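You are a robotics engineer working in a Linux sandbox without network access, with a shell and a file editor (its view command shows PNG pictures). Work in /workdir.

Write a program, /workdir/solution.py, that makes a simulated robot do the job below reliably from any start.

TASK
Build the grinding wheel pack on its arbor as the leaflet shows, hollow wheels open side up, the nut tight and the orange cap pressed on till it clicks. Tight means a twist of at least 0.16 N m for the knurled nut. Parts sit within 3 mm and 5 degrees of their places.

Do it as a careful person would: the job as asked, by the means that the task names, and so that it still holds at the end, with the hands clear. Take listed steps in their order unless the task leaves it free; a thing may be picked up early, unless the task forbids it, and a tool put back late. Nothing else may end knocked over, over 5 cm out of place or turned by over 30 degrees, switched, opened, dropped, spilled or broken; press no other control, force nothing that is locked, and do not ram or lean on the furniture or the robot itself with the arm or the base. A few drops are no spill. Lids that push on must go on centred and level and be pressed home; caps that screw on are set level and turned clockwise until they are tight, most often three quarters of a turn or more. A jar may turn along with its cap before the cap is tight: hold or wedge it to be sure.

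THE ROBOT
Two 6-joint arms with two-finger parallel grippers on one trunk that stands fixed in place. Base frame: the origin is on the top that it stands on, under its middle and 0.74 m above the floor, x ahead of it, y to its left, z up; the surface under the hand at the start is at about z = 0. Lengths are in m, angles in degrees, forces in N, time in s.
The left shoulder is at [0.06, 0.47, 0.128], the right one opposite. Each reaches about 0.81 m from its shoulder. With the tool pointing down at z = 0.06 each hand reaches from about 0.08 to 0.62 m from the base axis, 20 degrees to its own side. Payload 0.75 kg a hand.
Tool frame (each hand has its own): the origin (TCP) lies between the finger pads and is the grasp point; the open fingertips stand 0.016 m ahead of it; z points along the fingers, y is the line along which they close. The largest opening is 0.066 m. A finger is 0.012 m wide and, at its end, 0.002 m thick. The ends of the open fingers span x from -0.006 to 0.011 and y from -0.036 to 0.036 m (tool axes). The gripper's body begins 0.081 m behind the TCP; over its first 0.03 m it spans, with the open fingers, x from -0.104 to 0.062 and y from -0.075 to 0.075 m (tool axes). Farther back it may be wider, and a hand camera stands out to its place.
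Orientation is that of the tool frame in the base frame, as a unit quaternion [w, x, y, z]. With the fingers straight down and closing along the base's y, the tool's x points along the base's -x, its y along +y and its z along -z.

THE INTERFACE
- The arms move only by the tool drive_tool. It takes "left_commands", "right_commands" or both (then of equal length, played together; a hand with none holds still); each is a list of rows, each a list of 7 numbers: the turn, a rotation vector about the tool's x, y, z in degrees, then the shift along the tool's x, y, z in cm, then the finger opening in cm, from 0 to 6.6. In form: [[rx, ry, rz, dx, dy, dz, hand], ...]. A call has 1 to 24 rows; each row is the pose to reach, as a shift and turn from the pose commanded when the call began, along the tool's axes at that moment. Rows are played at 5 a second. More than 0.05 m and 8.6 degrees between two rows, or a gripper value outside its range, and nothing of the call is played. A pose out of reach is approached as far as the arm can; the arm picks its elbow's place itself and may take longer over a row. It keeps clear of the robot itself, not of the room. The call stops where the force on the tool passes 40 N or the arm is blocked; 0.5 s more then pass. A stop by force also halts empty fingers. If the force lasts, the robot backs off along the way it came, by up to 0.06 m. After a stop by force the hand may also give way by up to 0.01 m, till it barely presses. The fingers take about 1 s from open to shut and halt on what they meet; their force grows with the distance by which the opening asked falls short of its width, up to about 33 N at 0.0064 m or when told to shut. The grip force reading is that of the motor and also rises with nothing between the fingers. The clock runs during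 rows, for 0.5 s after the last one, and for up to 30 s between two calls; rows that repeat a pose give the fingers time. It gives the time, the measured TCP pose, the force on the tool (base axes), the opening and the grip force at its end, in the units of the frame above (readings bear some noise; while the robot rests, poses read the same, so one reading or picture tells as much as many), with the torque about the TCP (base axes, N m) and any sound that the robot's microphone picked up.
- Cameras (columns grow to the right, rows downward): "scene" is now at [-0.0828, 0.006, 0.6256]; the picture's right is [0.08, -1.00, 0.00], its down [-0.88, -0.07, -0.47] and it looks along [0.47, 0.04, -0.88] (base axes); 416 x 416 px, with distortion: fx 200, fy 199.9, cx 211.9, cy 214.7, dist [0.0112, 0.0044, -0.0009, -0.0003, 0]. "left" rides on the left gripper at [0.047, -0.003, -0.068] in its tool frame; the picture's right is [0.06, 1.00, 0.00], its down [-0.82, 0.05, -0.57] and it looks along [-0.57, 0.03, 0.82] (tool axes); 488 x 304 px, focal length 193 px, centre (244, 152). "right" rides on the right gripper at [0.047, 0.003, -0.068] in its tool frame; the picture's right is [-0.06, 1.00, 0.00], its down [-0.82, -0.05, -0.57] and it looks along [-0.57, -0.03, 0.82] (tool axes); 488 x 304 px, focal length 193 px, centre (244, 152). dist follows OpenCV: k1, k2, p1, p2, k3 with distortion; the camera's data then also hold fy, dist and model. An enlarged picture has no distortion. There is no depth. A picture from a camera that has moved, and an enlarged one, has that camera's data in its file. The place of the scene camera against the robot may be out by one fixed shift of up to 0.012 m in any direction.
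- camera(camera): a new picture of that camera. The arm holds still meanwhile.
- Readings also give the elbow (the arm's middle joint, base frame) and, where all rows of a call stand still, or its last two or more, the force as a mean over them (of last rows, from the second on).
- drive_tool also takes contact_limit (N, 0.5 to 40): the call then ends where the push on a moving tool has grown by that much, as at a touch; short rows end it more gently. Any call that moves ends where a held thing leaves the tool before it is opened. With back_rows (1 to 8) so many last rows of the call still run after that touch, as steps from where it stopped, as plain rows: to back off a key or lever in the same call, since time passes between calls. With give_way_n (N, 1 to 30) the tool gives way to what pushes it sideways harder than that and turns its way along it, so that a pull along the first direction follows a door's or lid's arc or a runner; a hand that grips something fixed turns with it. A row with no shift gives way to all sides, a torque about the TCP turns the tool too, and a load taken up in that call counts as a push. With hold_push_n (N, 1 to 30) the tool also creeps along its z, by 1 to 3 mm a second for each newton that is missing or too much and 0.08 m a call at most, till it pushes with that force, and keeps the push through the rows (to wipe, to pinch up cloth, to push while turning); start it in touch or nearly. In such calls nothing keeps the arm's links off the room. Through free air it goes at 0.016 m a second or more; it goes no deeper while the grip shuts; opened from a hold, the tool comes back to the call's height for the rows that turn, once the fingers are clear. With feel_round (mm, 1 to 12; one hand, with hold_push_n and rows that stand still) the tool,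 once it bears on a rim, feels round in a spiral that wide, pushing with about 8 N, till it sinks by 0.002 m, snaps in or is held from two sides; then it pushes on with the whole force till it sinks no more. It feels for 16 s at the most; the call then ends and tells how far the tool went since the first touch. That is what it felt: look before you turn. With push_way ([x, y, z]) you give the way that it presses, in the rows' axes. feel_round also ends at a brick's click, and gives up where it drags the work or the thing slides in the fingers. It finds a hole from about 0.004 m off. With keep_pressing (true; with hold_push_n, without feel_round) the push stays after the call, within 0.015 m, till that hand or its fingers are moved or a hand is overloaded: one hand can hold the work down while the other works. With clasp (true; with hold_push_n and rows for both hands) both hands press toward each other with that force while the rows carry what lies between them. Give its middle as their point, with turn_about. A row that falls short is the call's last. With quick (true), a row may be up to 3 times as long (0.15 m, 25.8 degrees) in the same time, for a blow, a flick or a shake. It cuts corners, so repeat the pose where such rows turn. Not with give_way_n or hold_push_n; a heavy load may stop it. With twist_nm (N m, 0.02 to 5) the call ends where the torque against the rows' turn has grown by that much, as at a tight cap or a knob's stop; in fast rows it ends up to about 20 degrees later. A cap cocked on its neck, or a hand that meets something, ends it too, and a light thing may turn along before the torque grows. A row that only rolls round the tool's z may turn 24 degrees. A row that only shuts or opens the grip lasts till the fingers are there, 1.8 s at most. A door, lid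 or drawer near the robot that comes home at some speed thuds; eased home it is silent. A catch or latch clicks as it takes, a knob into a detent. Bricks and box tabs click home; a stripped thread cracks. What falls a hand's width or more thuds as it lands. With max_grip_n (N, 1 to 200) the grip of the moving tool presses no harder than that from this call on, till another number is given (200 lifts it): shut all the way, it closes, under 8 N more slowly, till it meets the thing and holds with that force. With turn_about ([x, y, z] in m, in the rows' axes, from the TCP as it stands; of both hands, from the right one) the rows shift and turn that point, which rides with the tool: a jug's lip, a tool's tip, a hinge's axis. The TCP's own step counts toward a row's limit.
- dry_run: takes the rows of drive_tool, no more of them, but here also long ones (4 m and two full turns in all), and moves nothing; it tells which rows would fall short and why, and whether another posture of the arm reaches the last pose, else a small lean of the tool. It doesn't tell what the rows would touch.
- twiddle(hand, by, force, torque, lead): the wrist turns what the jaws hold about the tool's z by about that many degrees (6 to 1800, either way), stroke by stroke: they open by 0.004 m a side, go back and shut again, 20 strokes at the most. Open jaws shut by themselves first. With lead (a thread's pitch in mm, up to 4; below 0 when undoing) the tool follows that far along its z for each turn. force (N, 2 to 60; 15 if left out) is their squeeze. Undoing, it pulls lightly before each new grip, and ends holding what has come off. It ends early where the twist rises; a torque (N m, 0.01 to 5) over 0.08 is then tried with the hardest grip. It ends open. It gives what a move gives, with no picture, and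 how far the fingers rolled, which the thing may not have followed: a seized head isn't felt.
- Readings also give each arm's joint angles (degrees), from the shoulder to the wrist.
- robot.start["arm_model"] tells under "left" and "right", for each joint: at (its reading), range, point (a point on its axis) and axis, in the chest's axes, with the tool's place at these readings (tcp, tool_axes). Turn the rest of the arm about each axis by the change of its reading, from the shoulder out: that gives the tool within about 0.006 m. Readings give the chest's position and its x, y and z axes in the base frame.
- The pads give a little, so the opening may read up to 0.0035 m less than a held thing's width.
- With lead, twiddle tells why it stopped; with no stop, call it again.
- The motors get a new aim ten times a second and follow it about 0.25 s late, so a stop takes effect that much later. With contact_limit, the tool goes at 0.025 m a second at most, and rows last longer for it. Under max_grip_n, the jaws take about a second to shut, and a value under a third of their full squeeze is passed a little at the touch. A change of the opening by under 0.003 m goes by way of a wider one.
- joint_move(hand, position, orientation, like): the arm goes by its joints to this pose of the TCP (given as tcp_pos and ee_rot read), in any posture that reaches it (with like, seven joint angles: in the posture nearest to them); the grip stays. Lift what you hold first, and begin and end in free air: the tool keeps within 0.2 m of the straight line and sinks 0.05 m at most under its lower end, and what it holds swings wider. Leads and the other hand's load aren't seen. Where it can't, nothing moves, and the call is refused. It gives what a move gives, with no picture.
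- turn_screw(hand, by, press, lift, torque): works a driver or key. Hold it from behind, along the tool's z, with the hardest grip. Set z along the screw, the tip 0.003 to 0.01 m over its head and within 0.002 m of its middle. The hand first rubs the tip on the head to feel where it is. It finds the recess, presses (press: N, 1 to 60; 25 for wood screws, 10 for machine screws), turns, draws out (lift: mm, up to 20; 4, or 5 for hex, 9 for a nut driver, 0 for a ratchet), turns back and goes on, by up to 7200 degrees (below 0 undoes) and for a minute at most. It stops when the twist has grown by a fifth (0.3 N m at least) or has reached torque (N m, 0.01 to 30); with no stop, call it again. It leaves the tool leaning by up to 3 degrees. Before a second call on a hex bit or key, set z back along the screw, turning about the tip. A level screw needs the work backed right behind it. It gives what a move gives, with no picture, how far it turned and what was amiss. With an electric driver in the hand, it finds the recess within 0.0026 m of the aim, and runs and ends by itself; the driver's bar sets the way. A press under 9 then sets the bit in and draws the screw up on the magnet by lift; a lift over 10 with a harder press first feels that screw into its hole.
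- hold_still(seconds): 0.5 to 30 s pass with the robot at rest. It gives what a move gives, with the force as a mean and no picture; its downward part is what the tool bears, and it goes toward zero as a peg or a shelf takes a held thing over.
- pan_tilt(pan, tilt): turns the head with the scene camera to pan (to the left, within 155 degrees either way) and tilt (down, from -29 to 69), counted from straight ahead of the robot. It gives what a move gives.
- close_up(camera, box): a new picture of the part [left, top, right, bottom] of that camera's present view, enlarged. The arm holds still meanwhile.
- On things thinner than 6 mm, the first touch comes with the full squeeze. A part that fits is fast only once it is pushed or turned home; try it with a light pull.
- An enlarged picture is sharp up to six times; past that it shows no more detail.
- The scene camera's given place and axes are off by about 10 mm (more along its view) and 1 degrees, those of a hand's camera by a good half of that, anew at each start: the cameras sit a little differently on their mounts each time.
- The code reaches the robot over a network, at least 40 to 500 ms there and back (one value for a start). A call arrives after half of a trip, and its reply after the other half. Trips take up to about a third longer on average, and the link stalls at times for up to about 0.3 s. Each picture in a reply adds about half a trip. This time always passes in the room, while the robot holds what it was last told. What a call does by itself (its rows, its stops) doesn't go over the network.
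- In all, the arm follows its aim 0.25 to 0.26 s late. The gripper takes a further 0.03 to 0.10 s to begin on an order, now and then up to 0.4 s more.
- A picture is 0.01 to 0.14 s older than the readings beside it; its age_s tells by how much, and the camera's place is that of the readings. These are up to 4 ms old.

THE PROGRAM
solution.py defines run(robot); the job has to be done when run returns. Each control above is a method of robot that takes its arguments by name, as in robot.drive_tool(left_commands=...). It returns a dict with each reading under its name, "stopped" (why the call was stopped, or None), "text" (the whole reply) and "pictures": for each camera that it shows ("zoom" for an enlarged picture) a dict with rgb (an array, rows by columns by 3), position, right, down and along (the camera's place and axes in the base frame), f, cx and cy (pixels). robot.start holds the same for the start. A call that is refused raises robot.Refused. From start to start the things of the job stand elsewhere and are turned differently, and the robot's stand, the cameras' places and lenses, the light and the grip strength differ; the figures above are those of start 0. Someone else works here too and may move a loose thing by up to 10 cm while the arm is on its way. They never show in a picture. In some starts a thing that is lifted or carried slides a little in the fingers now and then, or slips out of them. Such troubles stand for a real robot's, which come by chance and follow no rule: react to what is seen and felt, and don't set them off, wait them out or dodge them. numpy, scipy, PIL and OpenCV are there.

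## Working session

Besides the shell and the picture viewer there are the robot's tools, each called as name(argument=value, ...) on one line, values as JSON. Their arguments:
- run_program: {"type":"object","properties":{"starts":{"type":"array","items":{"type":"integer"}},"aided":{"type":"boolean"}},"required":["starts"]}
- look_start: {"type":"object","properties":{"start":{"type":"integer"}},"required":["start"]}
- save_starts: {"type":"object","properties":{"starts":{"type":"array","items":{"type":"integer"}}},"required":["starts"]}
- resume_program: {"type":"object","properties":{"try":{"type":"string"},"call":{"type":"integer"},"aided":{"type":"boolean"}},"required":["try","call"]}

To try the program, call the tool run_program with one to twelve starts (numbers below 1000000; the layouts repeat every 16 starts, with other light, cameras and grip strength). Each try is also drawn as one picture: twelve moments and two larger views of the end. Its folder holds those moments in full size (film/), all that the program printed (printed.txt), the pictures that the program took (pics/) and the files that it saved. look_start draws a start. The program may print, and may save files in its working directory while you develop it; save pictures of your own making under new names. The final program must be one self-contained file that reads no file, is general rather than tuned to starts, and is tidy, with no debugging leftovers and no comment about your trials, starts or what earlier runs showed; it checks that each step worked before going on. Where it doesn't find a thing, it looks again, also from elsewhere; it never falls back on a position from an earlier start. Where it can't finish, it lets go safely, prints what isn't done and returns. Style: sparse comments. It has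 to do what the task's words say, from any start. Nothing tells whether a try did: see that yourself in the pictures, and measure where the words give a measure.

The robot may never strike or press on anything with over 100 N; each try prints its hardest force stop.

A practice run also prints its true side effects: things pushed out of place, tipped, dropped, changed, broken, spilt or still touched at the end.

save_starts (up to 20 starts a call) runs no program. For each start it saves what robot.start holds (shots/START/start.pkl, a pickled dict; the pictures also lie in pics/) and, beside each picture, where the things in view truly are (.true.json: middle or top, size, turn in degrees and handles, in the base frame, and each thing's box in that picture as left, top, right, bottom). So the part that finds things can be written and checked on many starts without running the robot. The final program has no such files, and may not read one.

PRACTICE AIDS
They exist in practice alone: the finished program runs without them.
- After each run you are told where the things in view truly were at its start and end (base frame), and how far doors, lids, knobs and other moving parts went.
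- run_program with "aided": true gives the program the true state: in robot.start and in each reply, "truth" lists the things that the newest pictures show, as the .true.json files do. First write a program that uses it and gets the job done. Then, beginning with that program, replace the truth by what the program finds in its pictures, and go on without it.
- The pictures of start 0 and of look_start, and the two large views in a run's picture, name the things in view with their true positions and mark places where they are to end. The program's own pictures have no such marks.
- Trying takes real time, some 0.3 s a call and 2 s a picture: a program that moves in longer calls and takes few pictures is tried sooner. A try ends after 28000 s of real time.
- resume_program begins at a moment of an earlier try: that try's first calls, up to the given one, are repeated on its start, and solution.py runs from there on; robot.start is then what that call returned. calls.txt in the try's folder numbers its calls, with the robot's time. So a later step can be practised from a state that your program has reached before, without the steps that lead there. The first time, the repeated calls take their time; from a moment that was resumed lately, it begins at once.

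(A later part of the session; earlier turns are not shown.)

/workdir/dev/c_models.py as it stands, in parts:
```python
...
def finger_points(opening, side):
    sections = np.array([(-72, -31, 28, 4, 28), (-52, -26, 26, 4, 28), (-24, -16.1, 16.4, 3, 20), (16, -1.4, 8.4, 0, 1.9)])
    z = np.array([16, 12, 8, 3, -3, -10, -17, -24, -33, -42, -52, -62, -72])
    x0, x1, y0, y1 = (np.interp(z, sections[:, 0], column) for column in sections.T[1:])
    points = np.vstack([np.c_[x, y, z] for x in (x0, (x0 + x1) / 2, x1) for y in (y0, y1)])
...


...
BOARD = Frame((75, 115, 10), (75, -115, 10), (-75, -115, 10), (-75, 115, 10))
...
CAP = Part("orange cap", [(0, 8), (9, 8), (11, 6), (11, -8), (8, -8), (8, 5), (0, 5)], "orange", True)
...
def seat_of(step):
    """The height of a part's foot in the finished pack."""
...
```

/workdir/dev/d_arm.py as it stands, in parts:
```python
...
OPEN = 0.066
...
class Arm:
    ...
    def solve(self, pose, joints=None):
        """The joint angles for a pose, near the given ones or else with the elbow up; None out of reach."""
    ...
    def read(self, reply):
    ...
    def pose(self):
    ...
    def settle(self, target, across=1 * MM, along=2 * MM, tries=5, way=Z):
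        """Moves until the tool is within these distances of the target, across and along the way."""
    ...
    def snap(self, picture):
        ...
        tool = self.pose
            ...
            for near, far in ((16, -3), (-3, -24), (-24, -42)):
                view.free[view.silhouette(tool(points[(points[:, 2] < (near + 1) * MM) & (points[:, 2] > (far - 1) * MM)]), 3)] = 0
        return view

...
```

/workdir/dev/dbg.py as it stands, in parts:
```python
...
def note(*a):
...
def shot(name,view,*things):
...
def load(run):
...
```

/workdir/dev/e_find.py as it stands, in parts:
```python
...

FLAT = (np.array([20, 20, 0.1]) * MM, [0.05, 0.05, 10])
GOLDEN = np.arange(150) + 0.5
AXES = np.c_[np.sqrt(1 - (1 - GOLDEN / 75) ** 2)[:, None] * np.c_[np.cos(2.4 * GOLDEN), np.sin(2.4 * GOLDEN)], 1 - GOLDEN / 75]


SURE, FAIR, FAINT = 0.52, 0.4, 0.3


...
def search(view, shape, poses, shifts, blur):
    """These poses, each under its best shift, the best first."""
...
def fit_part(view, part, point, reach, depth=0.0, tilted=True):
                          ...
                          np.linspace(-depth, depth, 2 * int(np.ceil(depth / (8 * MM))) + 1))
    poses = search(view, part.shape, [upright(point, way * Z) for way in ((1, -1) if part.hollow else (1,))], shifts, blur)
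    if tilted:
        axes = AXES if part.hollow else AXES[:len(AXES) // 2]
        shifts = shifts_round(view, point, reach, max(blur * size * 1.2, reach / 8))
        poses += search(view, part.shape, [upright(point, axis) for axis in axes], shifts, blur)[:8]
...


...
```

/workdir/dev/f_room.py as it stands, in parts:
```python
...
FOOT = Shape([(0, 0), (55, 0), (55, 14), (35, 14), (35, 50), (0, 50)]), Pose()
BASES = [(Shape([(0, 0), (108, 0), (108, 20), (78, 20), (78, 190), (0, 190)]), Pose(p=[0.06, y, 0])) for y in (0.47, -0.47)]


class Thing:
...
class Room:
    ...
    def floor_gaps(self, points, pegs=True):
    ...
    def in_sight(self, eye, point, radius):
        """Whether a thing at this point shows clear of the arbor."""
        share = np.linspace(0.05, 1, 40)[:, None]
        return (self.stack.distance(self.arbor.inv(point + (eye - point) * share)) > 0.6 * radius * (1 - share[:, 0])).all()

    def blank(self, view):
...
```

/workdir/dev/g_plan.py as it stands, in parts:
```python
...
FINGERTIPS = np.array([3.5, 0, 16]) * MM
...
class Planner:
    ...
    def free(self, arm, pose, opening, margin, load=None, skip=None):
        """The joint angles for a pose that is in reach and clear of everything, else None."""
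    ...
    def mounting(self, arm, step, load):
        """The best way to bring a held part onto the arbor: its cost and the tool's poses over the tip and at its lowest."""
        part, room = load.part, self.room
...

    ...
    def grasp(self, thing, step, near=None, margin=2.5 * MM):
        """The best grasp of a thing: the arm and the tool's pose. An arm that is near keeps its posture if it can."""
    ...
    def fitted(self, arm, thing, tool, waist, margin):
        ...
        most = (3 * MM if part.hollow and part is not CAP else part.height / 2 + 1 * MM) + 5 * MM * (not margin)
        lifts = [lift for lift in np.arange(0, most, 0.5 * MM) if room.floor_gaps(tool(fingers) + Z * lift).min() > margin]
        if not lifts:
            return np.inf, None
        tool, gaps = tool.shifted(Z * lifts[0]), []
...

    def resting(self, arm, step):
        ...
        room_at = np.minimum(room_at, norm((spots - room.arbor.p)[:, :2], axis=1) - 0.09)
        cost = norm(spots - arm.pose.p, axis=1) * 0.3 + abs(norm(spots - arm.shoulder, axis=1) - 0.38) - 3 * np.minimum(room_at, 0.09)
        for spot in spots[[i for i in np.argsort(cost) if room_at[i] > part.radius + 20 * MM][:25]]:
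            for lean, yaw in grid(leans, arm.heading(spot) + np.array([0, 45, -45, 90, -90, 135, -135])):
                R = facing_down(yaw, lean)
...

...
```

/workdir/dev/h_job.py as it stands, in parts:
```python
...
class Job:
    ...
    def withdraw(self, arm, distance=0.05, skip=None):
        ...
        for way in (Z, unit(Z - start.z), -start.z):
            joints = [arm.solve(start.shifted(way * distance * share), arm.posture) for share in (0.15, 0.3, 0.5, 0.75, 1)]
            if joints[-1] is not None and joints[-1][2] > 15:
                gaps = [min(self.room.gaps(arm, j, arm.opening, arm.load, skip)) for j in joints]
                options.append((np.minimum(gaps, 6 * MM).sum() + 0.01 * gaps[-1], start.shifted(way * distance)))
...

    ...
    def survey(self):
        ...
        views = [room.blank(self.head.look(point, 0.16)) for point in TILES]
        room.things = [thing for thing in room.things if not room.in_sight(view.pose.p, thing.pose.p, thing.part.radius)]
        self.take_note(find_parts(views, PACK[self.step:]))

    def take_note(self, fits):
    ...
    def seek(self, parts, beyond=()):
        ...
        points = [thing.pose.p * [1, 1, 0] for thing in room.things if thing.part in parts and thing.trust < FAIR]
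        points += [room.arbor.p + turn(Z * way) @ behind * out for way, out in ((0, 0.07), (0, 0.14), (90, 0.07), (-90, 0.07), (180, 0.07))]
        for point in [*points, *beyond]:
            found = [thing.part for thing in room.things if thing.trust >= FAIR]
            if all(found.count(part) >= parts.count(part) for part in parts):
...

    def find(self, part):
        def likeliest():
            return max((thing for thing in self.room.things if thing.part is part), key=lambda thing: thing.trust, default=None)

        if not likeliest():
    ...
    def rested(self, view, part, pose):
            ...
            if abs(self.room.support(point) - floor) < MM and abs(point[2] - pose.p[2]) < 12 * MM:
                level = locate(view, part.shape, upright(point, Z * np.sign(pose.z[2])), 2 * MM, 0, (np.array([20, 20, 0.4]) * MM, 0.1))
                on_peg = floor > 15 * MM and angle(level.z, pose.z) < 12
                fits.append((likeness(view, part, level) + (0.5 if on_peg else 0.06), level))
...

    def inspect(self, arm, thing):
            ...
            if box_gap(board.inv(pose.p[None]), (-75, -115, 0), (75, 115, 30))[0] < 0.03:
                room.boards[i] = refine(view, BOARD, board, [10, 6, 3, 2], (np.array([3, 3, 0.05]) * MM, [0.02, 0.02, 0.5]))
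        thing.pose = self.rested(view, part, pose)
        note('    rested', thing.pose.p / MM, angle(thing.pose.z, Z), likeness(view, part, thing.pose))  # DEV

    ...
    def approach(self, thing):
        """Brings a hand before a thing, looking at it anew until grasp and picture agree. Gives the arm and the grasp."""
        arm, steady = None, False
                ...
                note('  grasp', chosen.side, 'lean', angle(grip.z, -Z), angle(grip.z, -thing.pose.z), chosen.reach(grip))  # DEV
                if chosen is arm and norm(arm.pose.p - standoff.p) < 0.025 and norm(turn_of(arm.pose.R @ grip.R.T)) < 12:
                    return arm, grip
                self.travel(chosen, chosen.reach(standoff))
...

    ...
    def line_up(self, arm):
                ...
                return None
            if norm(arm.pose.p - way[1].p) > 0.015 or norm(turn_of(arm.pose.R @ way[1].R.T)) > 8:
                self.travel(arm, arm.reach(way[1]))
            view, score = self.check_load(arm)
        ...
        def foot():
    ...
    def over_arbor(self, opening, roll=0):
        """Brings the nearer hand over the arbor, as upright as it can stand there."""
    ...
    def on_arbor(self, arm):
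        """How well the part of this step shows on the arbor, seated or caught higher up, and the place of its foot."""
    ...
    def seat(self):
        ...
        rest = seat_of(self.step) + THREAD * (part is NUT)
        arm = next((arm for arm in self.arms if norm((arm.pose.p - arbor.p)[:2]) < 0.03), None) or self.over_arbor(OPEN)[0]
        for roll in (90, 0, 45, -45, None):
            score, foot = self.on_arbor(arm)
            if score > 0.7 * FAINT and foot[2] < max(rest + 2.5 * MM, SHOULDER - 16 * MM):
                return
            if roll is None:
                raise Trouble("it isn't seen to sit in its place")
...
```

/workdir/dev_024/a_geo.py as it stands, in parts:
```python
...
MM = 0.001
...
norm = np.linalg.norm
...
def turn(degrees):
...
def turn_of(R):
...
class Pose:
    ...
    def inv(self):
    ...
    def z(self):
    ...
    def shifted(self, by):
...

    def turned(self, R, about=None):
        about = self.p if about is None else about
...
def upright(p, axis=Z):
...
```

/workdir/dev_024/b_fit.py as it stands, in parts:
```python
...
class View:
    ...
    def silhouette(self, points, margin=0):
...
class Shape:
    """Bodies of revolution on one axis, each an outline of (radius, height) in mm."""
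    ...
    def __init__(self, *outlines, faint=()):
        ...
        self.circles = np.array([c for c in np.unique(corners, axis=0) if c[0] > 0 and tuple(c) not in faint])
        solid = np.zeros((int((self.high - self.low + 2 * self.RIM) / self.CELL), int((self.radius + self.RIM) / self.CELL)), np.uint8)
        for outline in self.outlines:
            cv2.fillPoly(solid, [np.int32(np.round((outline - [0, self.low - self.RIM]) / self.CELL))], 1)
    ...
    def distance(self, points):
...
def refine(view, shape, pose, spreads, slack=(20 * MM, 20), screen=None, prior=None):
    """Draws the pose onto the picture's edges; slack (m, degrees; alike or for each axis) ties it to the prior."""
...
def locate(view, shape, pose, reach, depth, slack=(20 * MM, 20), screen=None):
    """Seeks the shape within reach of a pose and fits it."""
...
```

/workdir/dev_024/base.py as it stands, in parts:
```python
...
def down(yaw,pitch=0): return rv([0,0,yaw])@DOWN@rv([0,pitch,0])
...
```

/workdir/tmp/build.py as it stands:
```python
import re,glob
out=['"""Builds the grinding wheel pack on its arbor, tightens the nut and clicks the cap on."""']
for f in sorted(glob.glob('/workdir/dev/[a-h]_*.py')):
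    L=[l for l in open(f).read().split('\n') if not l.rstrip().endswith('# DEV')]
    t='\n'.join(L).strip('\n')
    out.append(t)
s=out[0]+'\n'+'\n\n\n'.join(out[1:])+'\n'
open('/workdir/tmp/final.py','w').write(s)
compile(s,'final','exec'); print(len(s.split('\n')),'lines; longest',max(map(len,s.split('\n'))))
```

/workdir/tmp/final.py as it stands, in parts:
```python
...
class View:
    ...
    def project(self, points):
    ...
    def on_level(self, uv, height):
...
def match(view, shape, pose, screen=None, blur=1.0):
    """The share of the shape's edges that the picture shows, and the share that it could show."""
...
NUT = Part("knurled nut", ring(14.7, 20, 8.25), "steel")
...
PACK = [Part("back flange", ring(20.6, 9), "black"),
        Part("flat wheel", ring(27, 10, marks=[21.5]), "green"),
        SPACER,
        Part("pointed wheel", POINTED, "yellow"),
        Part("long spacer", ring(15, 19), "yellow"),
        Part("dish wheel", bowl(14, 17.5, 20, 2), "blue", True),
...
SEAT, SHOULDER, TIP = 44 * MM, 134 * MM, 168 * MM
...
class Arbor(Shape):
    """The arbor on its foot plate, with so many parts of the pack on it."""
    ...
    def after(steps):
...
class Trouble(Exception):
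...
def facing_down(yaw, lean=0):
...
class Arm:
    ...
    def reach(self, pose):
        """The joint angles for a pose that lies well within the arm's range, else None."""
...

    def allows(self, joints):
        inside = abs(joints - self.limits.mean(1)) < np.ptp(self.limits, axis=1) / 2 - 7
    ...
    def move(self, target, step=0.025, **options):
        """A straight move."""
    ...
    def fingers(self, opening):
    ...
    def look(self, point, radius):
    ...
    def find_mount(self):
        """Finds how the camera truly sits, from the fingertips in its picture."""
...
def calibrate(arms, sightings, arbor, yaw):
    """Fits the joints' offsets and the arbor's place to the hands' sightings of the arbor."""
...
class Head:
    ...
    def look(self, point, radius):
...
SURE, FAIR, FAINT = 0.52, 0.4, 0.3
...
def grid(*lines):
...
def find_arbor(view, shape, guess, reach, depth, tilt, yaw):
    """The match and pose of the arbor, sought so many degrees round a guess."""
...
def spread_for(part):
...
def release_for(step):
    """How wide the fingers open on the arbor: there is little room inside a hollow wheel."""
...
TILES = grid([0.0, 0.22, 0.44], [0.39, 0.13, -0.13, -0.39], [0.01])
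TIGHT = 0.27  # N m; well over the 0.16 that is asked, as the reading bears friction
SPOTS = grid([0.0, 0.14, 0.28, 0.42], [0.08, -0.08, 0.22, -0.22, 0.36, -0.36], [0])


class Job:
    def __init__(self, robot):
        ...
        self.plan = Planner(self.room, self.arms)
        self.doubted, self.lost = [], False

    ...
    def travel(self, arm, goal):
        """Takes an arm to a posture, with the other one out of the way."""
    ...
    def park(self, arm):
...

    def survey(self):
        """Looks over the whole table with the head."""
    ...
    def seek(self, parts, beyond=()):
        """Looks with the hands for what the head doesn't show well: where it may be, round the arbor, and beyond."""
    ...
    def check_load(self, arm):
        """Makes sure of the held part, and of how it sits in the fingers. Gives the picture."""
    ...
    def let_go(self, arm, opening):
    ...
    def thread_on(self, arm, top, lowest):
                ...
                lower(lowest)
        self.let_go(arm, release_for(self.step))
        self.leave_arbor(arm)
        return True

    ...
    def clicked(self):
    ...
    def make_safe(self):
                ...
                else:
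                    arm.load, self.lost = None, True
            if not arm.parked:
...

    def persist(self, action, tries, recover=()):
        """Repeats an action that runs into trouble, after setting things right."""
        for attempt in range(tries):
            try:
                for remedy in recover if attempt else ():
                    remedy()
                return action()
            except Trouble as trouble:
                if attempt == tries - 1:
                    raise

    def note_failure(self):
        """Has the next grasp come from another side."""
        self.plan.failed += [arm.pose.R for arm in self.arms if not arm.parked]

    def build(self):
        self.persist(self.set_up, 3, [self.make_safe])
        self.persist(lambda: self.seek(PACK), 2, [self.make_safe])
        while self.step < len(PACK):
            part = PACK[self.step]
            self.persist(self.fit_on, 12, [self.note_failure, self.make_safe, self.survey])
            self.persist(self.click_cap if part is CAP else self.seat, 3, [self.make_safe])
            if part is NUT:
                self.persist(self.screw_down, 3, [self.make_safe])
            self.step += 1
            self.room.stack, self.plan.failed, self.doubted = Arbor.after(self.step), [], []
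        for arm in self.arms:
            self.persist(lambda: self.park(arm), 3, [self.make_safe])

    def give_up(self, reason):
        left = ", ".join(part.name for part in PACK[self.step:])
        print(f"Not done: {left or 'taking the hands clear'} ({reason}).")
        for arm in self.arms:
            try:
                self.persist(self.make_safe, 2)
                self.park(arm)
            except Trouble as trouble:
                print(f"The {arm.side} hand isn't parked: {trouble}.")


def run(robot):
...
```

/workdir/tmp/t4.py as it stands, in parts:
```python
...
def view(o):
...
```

```bash
cd /workdir; cp -r dev tmp/dev_029; cat > tmp/ed.py <<'E'
def rep(f,*pairs):
    p='/workdir/dev/'+f; s=open(p).read()
    for a,b in zip(pairs[::2],pairs[1::2]):
        assert s.count(a)==1,(f,a,s.count(a))
        s=s.replace(a,b)
    open(p,'w').write(s)
E
cat > tmp/e1.py <<'E'
import sys; sys.path.insert(0,'/workdir/tmp')
from ed import rep
rep('b_fit.py',
"        solid = np.zeros((int((self.high - self.low + 2 * self.RIM) / self.CELL), int((self.radius + self.RIM) / self.CELL)), np.uint8)\n",
"        extent = self.high - self.low + 2 * self.RIM, self.radius + self.RIM\n        solid = np.zeros([int(length / self.CELL) for length in extent], np.uint8)\n")
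rep('c_models.py',
"    sections = np.array([(-72, -31, 28, 4, 28), (-52, -26, 26, 4, 28), (-24, -16.1, 16.4, 3, 20), (16, -1.4, 8.4, 0, 1.9)])\n",
"    sections = np.array([(-72, -31, 28, 4, 28), (-52, -26, 26, 4, 28), (-24, -16.1, 16.4, 3, 20),\n                         (16, -1.4, 8.4, 0, 1.9)])\n")
rep('d_arm.py',
"                view.free[view.silhouette(tool(points[(points[:, 2] < (near + 1) * MM) & (points[:, 2] > (far - 1) * MM)]), 3)] = 0\n",
"                piece = points[(points[:, 2] < (near + 1) * MM) & (points[:, 2] > (far - 1) * MM)]\n                view.free[view.silhouette(tool(piece), 3)] = 0\n")
rep('e_find.py',
"GOLDEN = np.arange(150) + 0.5\nAXES = np.c_[np.sqrt(1 - (1 - GOLDEN / 75) ** 2)[:, None] * np.c_[np.cos(2.4 * GOLDEN), np.sin(2.4 * GOLDEN)], 1 - GOLDEN / 75]\n\n\nSURE, FAIR, FAINT = 0.52, 0.4, 0.3\n",
"SURE, FAIR, FAINT = 0.52, 0.4, 0.3  # grades of likeness\n\n\ndef directions(count):\n    \"\"\"Directions spread evenly from straight up to straight down.\"\"\"\n    index = np.arange(count) + 0.5\n    up = 1 - 2 * index / count\n    return np.c_[np.sqrt(1 - up ** 2)[:, None] * np.c_[np.cos(2.4 * index), np.sin(2.4 * index)], up]\n",
"    poses = search(view, part.shape, [upright(point, way * Z) for way in ((1, -1) if part.hollow else (1,))], shifts, blur)\n",
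"    axes = (Z, -Z) if part.hollow else (Z,)\n    poses = search(view, part.shape, [upright(point, axis) for axis in axes], shifts, blur)\n",
"        axes = AXES if part.hollow else AXES[:len(AXES) // 2]\n",
"        axes = [axis for axis in directions(150) if part.hollow or axis[2] > 0]\n",
"FLAT = (np.array([20, 20, 0.1]) * MM, [0.05, 0.05, 10])\n",
"FLAT = (np.array([20, 20, 0.1]) * MM, [0.05, 0.05, 10])  # the slack of what lies flat on the table\n")
rep('f_room.py',
"BASES = [(Shape([(0, 0), (108, 0), (108, 20), (78, 20), (78, 190), (0, 190)]), Pose(p=[0.06, y, 0])) for y in (0.47, -0.47)]\n",
"BASES = [(Shape([(0, 0), (108, 0), (108, 20), (78, 20), (78, 190), (0, 190)]), Pose(p=[0.06, y, 0]))\n         for y in (0.47, -0.47)]\n",
"        return (self.stack.distance(self.arbor.inv(point + (eye - point) * share)) > 0.6 * radius * (1 - share[:, 0])).all()\n",
"        gaps = self.stack.distance(self.arbor.inv(point + (eye - point) * share))\n        return (gaps > 0.6 * radius * (1 - share[:, 0])).all()\n")
rep('g_plan.py',
'"""The best way to bring a held part onto the arbor: its cost and the tool\'s poses over the tip and at its lowest."""',
'"""The best way to bring a held part onto the arbor: its cost, the tool\'s pose over the tip and its lowest."""',
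"        lifts = [lift for lift in np.arange(0, most, 0.5 * MM) if room.floor_gaps(tool(fingers) + Z * lift).min() > margin]\n",
"        lifts = [lift for lift in np.arange(0, most, 0.5 * MM)\n                 if room.floor_gaps(tool(fingers) + Z * lift).min() > margin]\n",
"        cost = norm(spots - arm.pose.p, axis=1) * 0.3 + abs(norm(spots - arm.shoulder, axis=1) - 0.38) - 3 * np.minimum(room_at, 0.09)\n",
"        cost = norm(spots - arm.pose.p, axis=1) * 0.3 + abs(norm(spots - arm.shoulder, axis=1) - 0.38)\n        cost -= 3 * np.minimum(room_at, 0.09)\n")
rep('h_job.py',
"            joints = [arm.solve(start.shifted(way * distance * share), arm.posture) for share in (0.15, 0.3, 0.5, 0.75, 1)]\n",
"            joints = [arm.solve(start.shifted(way * distance * share), arm.posture)\n                      for share in (0.15, 0.3, 0.5, 0.75, 1)]\n",
"        room.things = [thing for thing in room.things if not room.in_sight(view.pose.p, thing.pose.p, thing.part.radius)]\n",
"        room.things = [thing for thing in room.things\n                       if not room.in_sight(view.pose.p, thing.pose.p, thing.part.radius)]\n",
"        points += [room.arbor.p + turn(Z * way) @ behind * out for way, out in ((0, 0.07), (0, 0.14), (90, 0.07), (-90, 0.07), (180, 0.07))]\n",
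"        points += [room.arbor.p + turn(Z * way) @ behind * out\n                   for way, out in ((0, 0.07), (0, 0.14), (90, 0.07), (-90, 0.07), (180, 0.07))]\n",
"            return max((thing for thing in self.room.things if thing.part is part), key=lambda thing: thing.trust, default=None)\n",
"            things = [thing for thing in self.room.things if thing.part is part]\n            return max(things, key=lambda thing: thing.trust, default=None)\n",
"                level = locate(view, part.shape, upright(point, Z * np.sign(pose.z[2])), 2 * MM, 0, (np.array([20, 20, 0.4]) * MM, 0.1))\n",
"                level = upright(point, Z * np.sign(pose.z[2]))\n                level = locate(view, part.shape, level, 2 * MM, 0, (np.array([20, 20, 0.4]) * MM, 0.1))\n",
"                room.boards[i] = refine(view, BOARD, board, [10, 6, 3, 2], (np.array([3, 3, 0.05]) * MM, [0.02, 0.02, 0.5]))\n",
"                slack = np.array([3, 3, 0.05]) * MM, [0.02, 0.02, 0.5]\n                room.boards[i] = refine(view, BOARD, board, [10, 6, 3, 2], slack)\n",
'"""Brings a hand before a thing, looking at it anew until grasp and picture agree. Gives the arm and the grasp."""',
'"""Brings a hand before a thing, looking anew until grasp and picture agree. Gives the arm and the grasp."""',
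"                if chosen is arm and norm(arm.pose.p - standoff.p) < 0.025 and norm(turn_of(arm.pose.R @ grip.R.T)) < 12:\n",
"                if chosen is arm and arm.pose.near(standoff, 0.025, 12):\n",
"            if norm(arm.pose.p - way[1].p) > 0.015 or norm(turn_of(arm.pose.R @ way[1].R.T)) > 8:\n",
"            if not arm.pose.near(way[1], 0.015, 8):\n",
"        arm = next((arm for arm in self.arms if norm((arm.pose.p - arbor.p)[:2]) < 0.03), None) or self.over_arbor(OPEN)[0]\n",
"        above = [arm for arm in self.arms if norm((arm.pose.p - arbor.p)[:2]) < 0.03]\n        arm = above[0] if above else self.over_arbor(OPEN)[0]\n",
"            score, foot = self.on_arbor(arm)\n            above = Pose(R, self.room.arbor(Z * (max(foot[2], seat_of(self.step)) + CAP.height + 3 * MM)) - R @ FINGERTIPS)\n            arm.settle(above)\n",
"            foot = max(self.on_arbor(arm)[1][2], seat_of(self.step))\n            arm.settle(Pose(R, self.room.arbor(Z * (foot + CAP.height + 3 * MM)) - R @ FINGERTIPS))\n",
)
rep('a_geo.py',
"    def turned(self, R, about=None):",
"    def near(self, other, distance, degrees):\n        return norm(self.p - other.p) < distance and norm(turn_of(self.R @ other.R.T)) < degrees\n\n    def turned(self, R, about=None):")
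E
python3 tmp/e1.py; sed -n 44,88p dev/h_job.py | cut -c1-170; sed -n 183,210p dev/h_job.py | cut -c1-150; grep -n "score" dev/h_job.py | sed -n 1,60p | grep -n -e check_load; sed -n 366,410p dev/h_job.py | cut -c1-150; cat tmp/drops.py
```

```text
            arm.move(max(options, key=lambda option: option[0])[1])
        elif distance > 0.01:
            self.withdraw(arm, 0.7 * distance, skip)

    # Finding things

    def set_up(self):
        """Finds the arbor and tunes the cameras and arms on it."""
        for arm in self.arms:
            self.park(arm)
            if not any(arm.find_mount() for _ in range(2)):
                raise Trouble("a hand camera doesn't show its fingers")
        shape = self.room.stack
        view = self.head.look(np.array([0.22, 0, 0.03]), 0.19)
        shifts = grid(np.arange(-0.06, 0.06, 0.003), np.arange(-0.14, 0.14, 0.003), [-0.03, 0, 0.03])
        for guess in search(view, shape, [Pose(p=[x, 0, 0]) for x in (0.12, 0.22, 0.32)], shifts, 2):
            view = self.head.look(guess(Z * 0.07), 0.1)
            score, seen = find_arbor(view, shape, guess, 0.012, 0.03, 0, 40)
            note('scene arbor', score, seen.p / MM, turn_of(seen.R))  # DEV
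            if score > 0.45:
                break
        else:
            raise Trouble("the arbor isn't to be seen")
        yaw, sightings = turn_of(seen.R)[2], []
        self.room.arbor = Pose(turn(Z * yaw), view.on_level(view.project(seen.p), 0))
        for arm in self.arms:
            count, heading = 0, arm.heading(self.room.arbor.p)
            for roll, lean, short in ((0, 0, 0.05), (60, 25, 0), (-60, 5, 0.02), (0, 30, 0.02), (30, 10, 0.06), (-30, 20, 0.03)):
                point = self.room.arbor(Z * 0.225) - turn(Z * heading) @ X * short
                postures = (arm.reach(Pose(facing_down(heading, lean + more) @ turn(Z * roll), point)) for more in range(0, 25, 5))
                self.travel(arm, next((joints for joints in postures if joints is not None), None))
                view = arm.look(self.room.arbor(Z * 0.09), 0.075)
                score, pose = find_arbor(view, shape, self.room.arbor, *((0.02, 0.008, 0, 0) if count else (0.035, 0.016, 4, 4)))
                note('  sighting', arm.side, score, pose.p / MM, turn_of(pose.R)); shot('arbor', view, (shape, pose))  # DEV
                if score > 0.52:
                    sightings.append((arm, arm.joints, view.pose.inv @ pose))
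                    self.room.arbor = calibrate(self.arms, sightings, self.room.arbor, yaw)
                    count += 1
                if count == 3:
                    break
            if count < 2:
                raise Trouble("a hand camera doesn't show the arbor")
        self.head.error = self.room.arbor @ seen.inv
        self.survey()

        view = arm.look(thing.pose.p, part.radius + 0.015)
        level = abs(thing.pose.z[2]) > 0.999
        pose = locate(view, part.shape, thing.pose, reach, 4 * MM, (4 * MM, 0.7 if level else 6))
        score = likeness(view, part, pose)
        note('  track', score, match(view, part.shape, pose)[0], (pose.p - thing.pose.p) / MM, angle(pose.z, thing.pose.z)); shot('near', view, (part.
        if score < 0.8 * FAINT:
            self.room.things.remove(thing)
            raise Trouble("it has gone from its place")
        thing.pose = Pose(thing.pose.R, pose.p) if level else pose

    def check_load(self, arm):
        """Makes sure of the held part, and of how it sits in the fingers. Gives the picture."""
        load, part = arm.load, arm.load.part
        if arm.opening < 0.5 * min(2 * part.radius, part.height):
            raise Trouble("it slipped out of the fingers")
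        expected = arm.pose @ load.pose
        view = arm.look(expected.p - 0.01 * Z, 0.045)
        pose = refine(view, part.shape, expected, [4, 3, 2, 1.5, 1, 1], (0.6 * MM, 1))
        score = likeness(view, part, pose)
        other, moved = fit_part(view, part, expected.p, 10 * MM, 4 * MM, score < 0.45)
        moved = refine(view, part.shape, moved, [2, 1.5, 1, 1], (5 * MM, 10))
        note('  in hand', score, (arm.pose.inv @ pose).p / MM, angle(pose.z, expected.z), 'free', other, (arm.pose.inv @ moved).p / MM, angle(moved.z,
        if other > score + 0.05 and (moved.z @ expected.z > 0 or not part.hollow):
            score, pose = other, moved
        shot('held', view, (part.shape, pose))  # DEV
        load.pose = arm.pose.inv @ pose
        return view, score

23:299:            view, score = self.check_load(arm)
        if arm.move(clear) or arm.pose.p[2] < clear.p[2] - 6 * MM:
            arm.move(clear)

    def over_arbor(self, opening, roll=0):
        """Brings the nearer hand over the arbor, as upright as it can stand there."""
        arbor = self.room.arbor
        arm = min(self.arms, key=lambda arm: norm(arm.shoulder - arbor.p))
        poses = (Pose(facing_down(arm.heading(arbor.p), lean) @ turn(Z * roll), arbor(Z * (TIP + 0.032))) for lean in range(0, 30, 4))
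        postures = (arm.reach(pose) for pose in poses)
        self.travel(arm, next((joints for joints in postures if joints is not None), None))
        arm.fingers(opening)
        return arm, facing_down(arm.heading(arbor.p)) @ turn(Z * roll)

    def on_arbor(self, arm):
        """How well the part of this step shows on the arbor, seated or caught higher up, and the place of its foot."""
        part, room = PACK[self.step], self.room
        seat, screen = seat_of(self.step) + part.height / 2, (room.stack, room.arbor)
        view = arm.look(room.arbor(Z * max(seat, (seat + SHOULDER) / 2)), 0.055)
        heights = sorted(np.arange(max(seat - 3 * MM, SHOULDER - 8 * MM), TIP + part.height / 2 + 2 * MM, 1.5 * MM),
                         key=lambda height: -match(view, part.shape, Pose(p=room.arbor(Z * height)), screen, 3)[0])
        fits = [refine(view, part.shape, Pose(p=room.arbor(Z * height)), [3, 2, 1.5, 1, 1], (np.array([1, 1, 5]) * MM, 1), screen)
                for height in heights[:4] + [seat]]
        fits += [locate(view, part.shape, Pose(p=room.arbor(Z * height)), 3 * MM, 0, (3 * MM, 10), screen) for height in heights[:2]]
        score, pose = max(((likeness(view, part, pose, screen), pose) for pose in fits), key=lambda fit: fit[0])
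        note('  on arbor', score, (pose.p - room.arbor(Z * seat)) / MM, angle(pose.z, Z), 'at seat', likeness(view, part, fits[4], screen)); shot('sea
        return score, pose.p - Z * part.height / 2

    def fit_on(self):
        """Gets the part of this step onto the arbor."""
        part = PACK[self.step]
        if self.lost:
            self.lost = False
            if self.on_arbor(self.over_arbor(OPEN)[0])[0] > FAINT:
                return
        for _ in range(4):
            arm = self.pick(self.find(part))
            self.arms[0].sounds = self.arms[1].sounds = ""
            for _ in range(4):
                place = self.line_up(arm)
                if not place:
                    break
                if self.thread_on(arm, *place):
                    return
            self.set_down(arm)
        raise Trouble("it can't be got over the arbor's tip")
import sys; sys.path.insert(0,'/workdir/dev')
from h_job import *
from dbg import Logged, save_job, keep_views
import traceback
def run(robot):
    job=Job(Logged(robot)); keep_views(job)
    rng=np.random.default_rng(int(abs(robot.start['left_tcp_pos'][0])*1e4)); done=set()
    follow=getattr(Arm,'follow0',None) or Arm.follow; Arm.follow0=follow
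    def myfollow(arm,path,**o):
        path=list(path)
        if arm.load and job.step not in done and len(path)>5 and not o and sys._getframe(1).f_code.co_name=='swing':
            done.add(job.step)
            if rng.random()<0.6:
                k=int(rng.integers(1,max(2,len(path)*2//3))); follow(arm,path[:k]); note('DROP',arm.load.part.name,arm.pose.p/MM)
                arm.fingers(arm.opening+0.008); arm.fingers(0); return 'left'
        return follow(arm,path,**o)
    Arm.follow=myfollow
    try:
        job.build(); print('done')
    except Exception as e:
        note(traceback.format_exc()); print('FAILED',job.step,repr(e))
    save_job(job)
```

```bash
cd /workdir; cat > tmp/e2.py <<'E'
import sys,re; sys.path.insert(0,'/workdir/tmp')
from ed import rep
p='/workdir/dev/h_job.py'; s=open(p).read()
a=s.index("    def set_up(self):"); b=s.index("    def survey(self):")
s=s[:a]+'''    def spot_arbor(self):
        """A picture of the arbor by the head, and its pose as that shows it."""
        shape = self.room.stack
        shifts = grid(np.arange(-0.06, 0.06, 0.003), np.arange(-0.14, 0.14, 0.003), [-0.03, 0, 0.03])
        for y in (0, 0.25, -0.25):
            wide = self.head.look(np.array([0.22, y, 0.03]), 0.19)
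            for guess in search(wide, shape, [Pose(p=[x, y, 0]) for x in (0.12, 0.22, 0.32)], shifts, 2):
                view = self.head.look(guess(Z * 0.07), 0.1)
                score, seen = find_arbor(view, shape, guess, 0.012, 0.03, 0, 40)
                note('scene arbor', score, seen.p / MM, turn_of(seen.R))  # DEV
                if score > 0.45:
                    return view, seen
        raise Trouble("the arbor isn't to be seen")

    def tune(self, arm, sightings, yaw):
        """Adds this hand's sightings of the arbor from several sides, and fits the arms to them."""
        room, count, heading = self.room, 0, arm.heading(self.room.arbor.p)
        for roll, lean, short in VIEWPOINTS:
            point = room.arbor(Z * 0.225) - turn(Z * heading) @ X * short
            self.travel(arm, arm.reach_any(Pose(facing_down(heading, lean + more) @ turn(Z * roll), point)
                                           for more in range(0, 25, 5)))
            view = arm.look(room.arbor(Z * 0.09), 0.075)
            doubt = (0.02, 0.008, 0, 0) if count else (0.035, 0.016, 4, 4)
            score, pose = find_arbor(view, room.stack, room.arbor, *doubt)
            note('  sighting', arm.side, score, pose.p / MM, turn_of(pose.R)); shot('arbor', view, (room.stack, pose))  # DEV
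            if score > SURE:
                sightings.append((arm, arm.joints, view.pose.inv @ pose))
                room.arbor = calibrate(self.arms, sightings, room.arbor, yaw)
                count += 1
            if count == 3:
                break
        if count < 2:
            raise Trouble("a hand camera doesn't show the arbor")

    def set_up(self):
        """Finds the arbor and tunes the cameras and arms on it."""
        for arm in self.arms:
            self.park(arm)
            if not any(arm.find_mount() for _ in range(2)):
                raise Trouble("a hand camera doesn't show its fingers")
        view, seen = self.spot_arbor()
        yaw, sightings = turn_of(seen.R)[2], []
        self.room.arbor = Pose(turn(Z * yaw), view.on_level(view.project(seen.p), 0))
        for arm in self.arms:
            self.tune(arm, sightings, yaw)
        self.head.error = self.room.arbor @ seen.inv @ self.head.error
        self.survey()

'''+s[b:]
a=s.index("    def persist(self")
s=s[:a]+'''    def persist(self, action, tries, recover=()):
        """Repeats an action that runs into trouble, after setting things right."""
        for attempt in range(tries):
            try:
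                for remedy in recover if attempt else ():
                    remedy()
                return action()
            except (Trouble, ValueError, self.robot.Refused):
                import sys, traceback; note('TROUBLE', sys.exc_info()[1] if sys.exc_info()[0] is Trouble else traceback.format_exc())  # DEV
                if attempt == tries - 1:
                    raise

    def note_failure(self):
        """Has the next grasp come from another side."""
        self.plan.failed += [arm.pose.R for arm in self.arms if not arm.parked]

    def add_part(self):
        self.persist(self.fit_on, 12, [self.note_failure, self.make_safe, self.survey])
        self.persist(self.click_cap if PACK[self.step] is CAP else self.seat, 3, [self.make_safe])

    def build(self):
        self.persist(self.set_up, 3, [self.make_safe])
        self.persist(lambda: self.seek(PACK), 2, [self.make_safe])
        while self.step < len(PACK):
            note('STEP', self.step, PACK[self.step].name)  # DEV
            self.persist(self.add_part, 2, [self.make_safe, self.survey])
            if PACK[self.step] is NUT:
                self.persist(self.screw_down, 3, [self.make_safe])
            self.step += 1
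            self.room.stack, self.plan.failed, self.doubted, self.released = Arbor.after(self.step), [], [], False
        for arm in self.arms:
            self.persist(lambda: self.park(arm), 3, [self.make_safe])

    def unload(self):
        """Lowers what is still held till it touches something, and lets it go."""
        for arm in self.arms:
            if arm.load:
                lowest = arm.pose(arm.load.pose(arm.load.part.hull))[:, 2].min()
                arm.move(arm.pose.shifted(-lowest * Z), 0.008, contact_limit=12)
                self.let_go(arm, spread_for(arm.load.part))

    def give_up(self, reason):
        left = ", ".join(part.name for part in PACK[self.step:])
        print(f"Not done: {left or 'taking the hands clear'} ({reason}).")
        try:
            self.persist(self.make_safe, 2, [self.unload])
            for arm in self.arms:
                self.park(arm)
        except Exception as trouble:
            print(f"The hands aren't parked ({trouble}).")


def run(robot):
    job = Job(robot)
    try:
        job.build()
        print("The pack is built, the nut is tight and the cap has clicked.")
    except Exception as trouble:
        job.give_up(trouble)
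'''
open(p,'w').write(s)
rep('h_job.py',
"self.doubted, self.lost = [], False","self.doubted, self.released = [], False",
"arm.load, self.lost = None, True","arm.load, self.released = None, True",
"""        if self.lost:
            self.lost = False
            if self.on_arbor(self.over_arbor(OPEN)[0])[0] > FAINT:
                return
""","""        if self.released and self.on_arbor(self.over_arbor(OPEN)[0])[0] > FAINT:
            return
        self.released = False
""",
"        self.let_go(arm, release_for(self.step))\n","        self.let_go(arm, release_for(self.step))\n        self.released = True\n",
"            view, score = self.check_load(arm)\n","            view = self.check_load(arm)\n",
"""            score, pose = other, moved
        shot('held', view, (part.shape, pose))  # DEV
        load.pose = arm.pose.inv @ pose
        return view, score
""","""            pose = moved
        shot('held', view, (part.shape, pose))  # DEV
        load.pose = arm.pose.inv @ pose
        return view
""",
"""        poses = (Pose(facing_down(arm.heading(arbor.p), lean) @ turn(Z * roll), arbor(Z * (TIP + 0.032))) for lean in range(0, 30, 4))
        postures = (arm.reach(pose) for pose in poses)
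        self.travel(arm, next((joints for joints in postures if joints is not None), None))
        arm.fingers(opening)
        return arm, facing_down(arm.heading(arbor.p)) @ turn(Z * roll)
""","""        turns = [facing_down(arm.heading(arbor.p), lean) @ turn(Z * roll) for lean in range(0, 30, 4)]
        self.travel(arm, arm.reach_any(Pose(R, arbor(Z * (TIP + 0.032))) for R in turns))
        arm.fingers(opening)
        return arm, turns[0]
""",
"""        heights = sorted(np.arange(max(seat - 3 * MM, SHOULDER - 8 * MM), TIP + part.height / 2 + 2 * MM, 1.5 * MM),
                         key=lambda height: -match(view, part.shape, Pose(p=room.arbor(Z * height)), screen, 3)[0])
        fits = [refine(view, part.shape, Pose(p=room.arbor(Z * height)), [3, 2, 1.5, 1, 1], (np.array([1, 1, 5]) * MM, 1), screen)
                for height in heights[:4] + [seat]]
        fits += [locate(view, part.shape, Pose(p=room.arbor(Z * height)), 3 * MM, 0, (3 * MM, 10), screen) for height in heights[:2]]
""","""        heights = np.arange(max(seat - 3 * MM, SHOULDER - 8 * MM), TIP + part.height / 2 + 2 * MM, 1.5 * MM)
        poses = sorted((Pose(p=room.arbor(Z * height)) for height in heights),
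                       key=lambda pose: -match(view, part.shape, pose, screen, 3)[0])
        fits = [refine(view, part.shape, pose, [3, 2, 1.5, 1, 1], (np.array([1, 1, 5]) * MM, 1), screen)
                for pose in poses[:4] + [Pose(p=room.arbor(Z * seat))]]
        fits += [locate(view, part.shape, pose, 3 * MM, 0, (3 * MM, 10), screen) for pose in poses[:2]]
""",
"""TIGHT = 0.27  # N m; well over the 0.16 that is asked, as the reading bears friction
SPOTS = grid([0.0, 0.14, 0.28, 0.42], [0.08, -0.08, 0.22, -0.22, 0.36, -0.36], [0])
""","""SPOTS = grid([0.0, 0.14, 0.28, 0.42], [0.08, -0.08, 0.22, -0.22, 0.36, -0.36], [0])
VIEWPOINTS = [(0, 0, 0.05), (60, 25, 0), (-60, 5, 0.02), (0, 30, 0.02), (30, 10, 0.06), (-30, 20, 0.03)]
TIGHT = 0.27  # N m; well over the 0.16 that is asked, as the reading bears friction
""")
rep('d_arm.py',
"    def allows(self, joints):",
'''    def reach_any(self, poses):
        return next((joints for joints in map(self.reach, poses) if joints is not None), None)

    def allows(self, joints):''')
E
python3 tmp/e2.py; python3 tmp/build.py; grep -n "lost" dev/*.py tmp/*.py | grep -v final | head; awk 'length>120' tmp/final.py; sed -n 1,80p dev/dbg.py
```

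```text
1702 lines; longest 120
tmp/e2.py:117:"self.doubted, self.lost = [], False","self.doubted, self.released = [], False",
tmp/e2.py:118:"arm.load, self.lost = None, True","arm.load, self.released = None, True",
tmp/e2.py:119:"""        if self.lost:
tmp/e2.py:120:            self.lost = False
import pickle, sys, os, time, cv2, numpy as np
np.set_printoptions(precision=1,suppress=True,linewidth=220)
class S: f=None; n=0; calls=0; t=0; robot=None; on=True
def note(*a):
    if S.f is None: S.f=open('out.txt','w') if S.robot else sys.stdout
    print(f'[{S.calls} {S.t:.0f}s]',*[round(float(x),2) if isinstance(x,(float,np.floating)) else x for x in a],file=S.f,flush=True)
def shot(name,view,*things):
    if not S.robot: return
    from b_fit import visible
    sc=2
    im=cv2.resize(view.rgb[...,::-1],None,fx=sc,fy=sc,interpolation=cv2.INTER_CUBIC)
    fr=cv2.resize(view.free,None,fx=sc,fy=sc); cs,_=cv2.findContours(np.uint8(fr<0.5),cv2.RETR_LIST,cv2.CHAIN_APPROX_SIMPLE); cv2.drawContours(im,cs,-1,(255,255,0),1)
    for t in things:
        shape,pose=t[:2]; p,tg=visible(view,shape,pose,t[2] if len(t)>2 else None); uv,n=view.lines(pose(p),tg@pose.R.T); s=view.support(uv,n,1.0)
        for (u,v),q in zip(uv,s):
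            if abs(u)<5000 and abs(v)<5000: cv2.circle(im,(int((u*sc-0.5)*16),int((v*sc-0.5)*16)),16,(0,255,0) if q>0.3 else (255,0,255),-1,cv2.LINE_AA,4)
    os.makedirs('dbg',exist_ok=True); S.n+=1
    cv2.imwrite(f'dbg/{S.calls:04d}_{name.replace(" ","_")}.jpg',im,[1,85])
def keep(name,obj):
    if not S.robot: return
    os.makedirs('keep',exist_ok=True); pickle.dump(obj,open(f'keep/{S.calls:04d}_{name.replace(" ","_")}.pkl','wb'))
class Logged:
    def __init__(s,robot):
        s.r=robot; s.start=robot.start; s.Refused=robot.Refused; s.f=open('log.pk','wb'); pickle.dump(('start',{},robot.start),s.f); S.robot=s; S.f=None; S.calls=0; s.truth=robot.start.get('truth')
    def __getattr__(s,name):
        def f(**k):
            r=getattr(s.r,name)(**k); S.calls+=1; S.t=r.get('time_s',S.t)
            if 'truth' in r: s.truth=r['truth']
            q=dict(r)
            if q.get('pictures'): q['pictures']={a:{k2:v for k2,v in b.items() if k2!='rgb'} for a,b in q['pictures'].items()}
            pickle.dump((name,k,q),s.f); s.f.flush()
            return r
        return f
def load(run):
    f=open(run+'/log.pk','rb'); out=[]
    try:
        while 1: out.append(pickle.load(f))
    except EOFError: return out
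def save_job(job):
    st=dict(step=job.step,arbor=job.room.arbor,leaflet=job.room.leaflet,boards=job.room.boards,pegs=job.room.pegs,err=job.head.error,
            things=[(t.part.name,t.pose) for t in job.room.things],
            arms=[dict(offsets=a.offsets,mount=a.mount,first_mount=a.first_mount,slack=a.slack,aim=a.aim,reply={k:v for k,v in a.reply.items() if k!='pictures'},joints=a.joints) for a in job.arms],calls=S.calls)
    keep('job',st); note('saved')
def load_job(robot,run,first=None,which=-1):
    import glob,h_job as J
    st=pickle.load(open(sorted(glob.glob(run+'/keep/*_job.pkl'))[which],'rb')); now=robot.start; robot.start=load(first or run)[0][2]; job=J.Job(robot); r=job.room
    job.step=st['step']; r.arbor,r.leaflet,r.boards,r.pegs,job.head.error=st['arbor'],st['leaflet'],st['boards'],st['pegs'],st['err']; r.stack=J.Arbor.after(job.step)
    r.things=[J.Thing(next(p for p in J.PACK if p.name==n),P) for n,P in st['things']]
    for a,d in zip(job.arms,st['arms']):
        for k,v in d.items(): setattr(a,k,v)
        a.read(now)
    return job
def keep_views(job):
    import d_arm
    f=open('views.pk','wb')
    def wrap(cls):
        look=getattr(cls,'look0',None) or cls.look; cls.look0=look
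        def mylook(s,point,radius):
            v=look(s,point,radius); fr=sys._getframe(1); fr=fr.f_back if fr.f_code.co_name.startswith('<') else fr; kind=fr.f_code.co_name; L=fr.f_locals; room=job.room
            d=dict(kind=kind,call=S.calls,step=job.step,arbor=room.arbor,boards=list(room.boards),pegs=list(room.pegs),leaflet=room.leaflet,
                   view=dict(png=cv2.imencode('.png',v.rgb)[1],f=v.f,cx=v.centre[0],cy=v.centre[1],R=v.pose.R,p=v.pose.p,free=np.packbits(v.free>0)))
            if 'thing' in L: d.update(part=L['thing'].part.name,pose=L['thing'].pose)
            if kind=='check_load': d.update(part=L['part'].name,pose=L['expected'])
            pickle.dump(d,f); f.flush(); return v
        cls.look=mylook
    wrap(d_arm.Arm); wrap(d_arm.Head)
def views(run,kind=None):
    from b_fit import View,Pose
    f=open(run+'/views.pk','rb')
    while 1:
        try: d=pickle.load(f)
        except EOFError: return
        if kind and d['kind'] not in kind: continue
        w=d['view']; w['rgb']=cv2.imdecode(w['png'],1); v=View(w,Pose(w['R'],w['p'])); v.free=np.float32(np.unpackbits(w['free'])[:v.free.size].reshape(v.free.shape)); d['view']=v
        yield d
```

```bash
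cd /workdir; cp tmp/full.py solution.py
```

```text
(no output)
```

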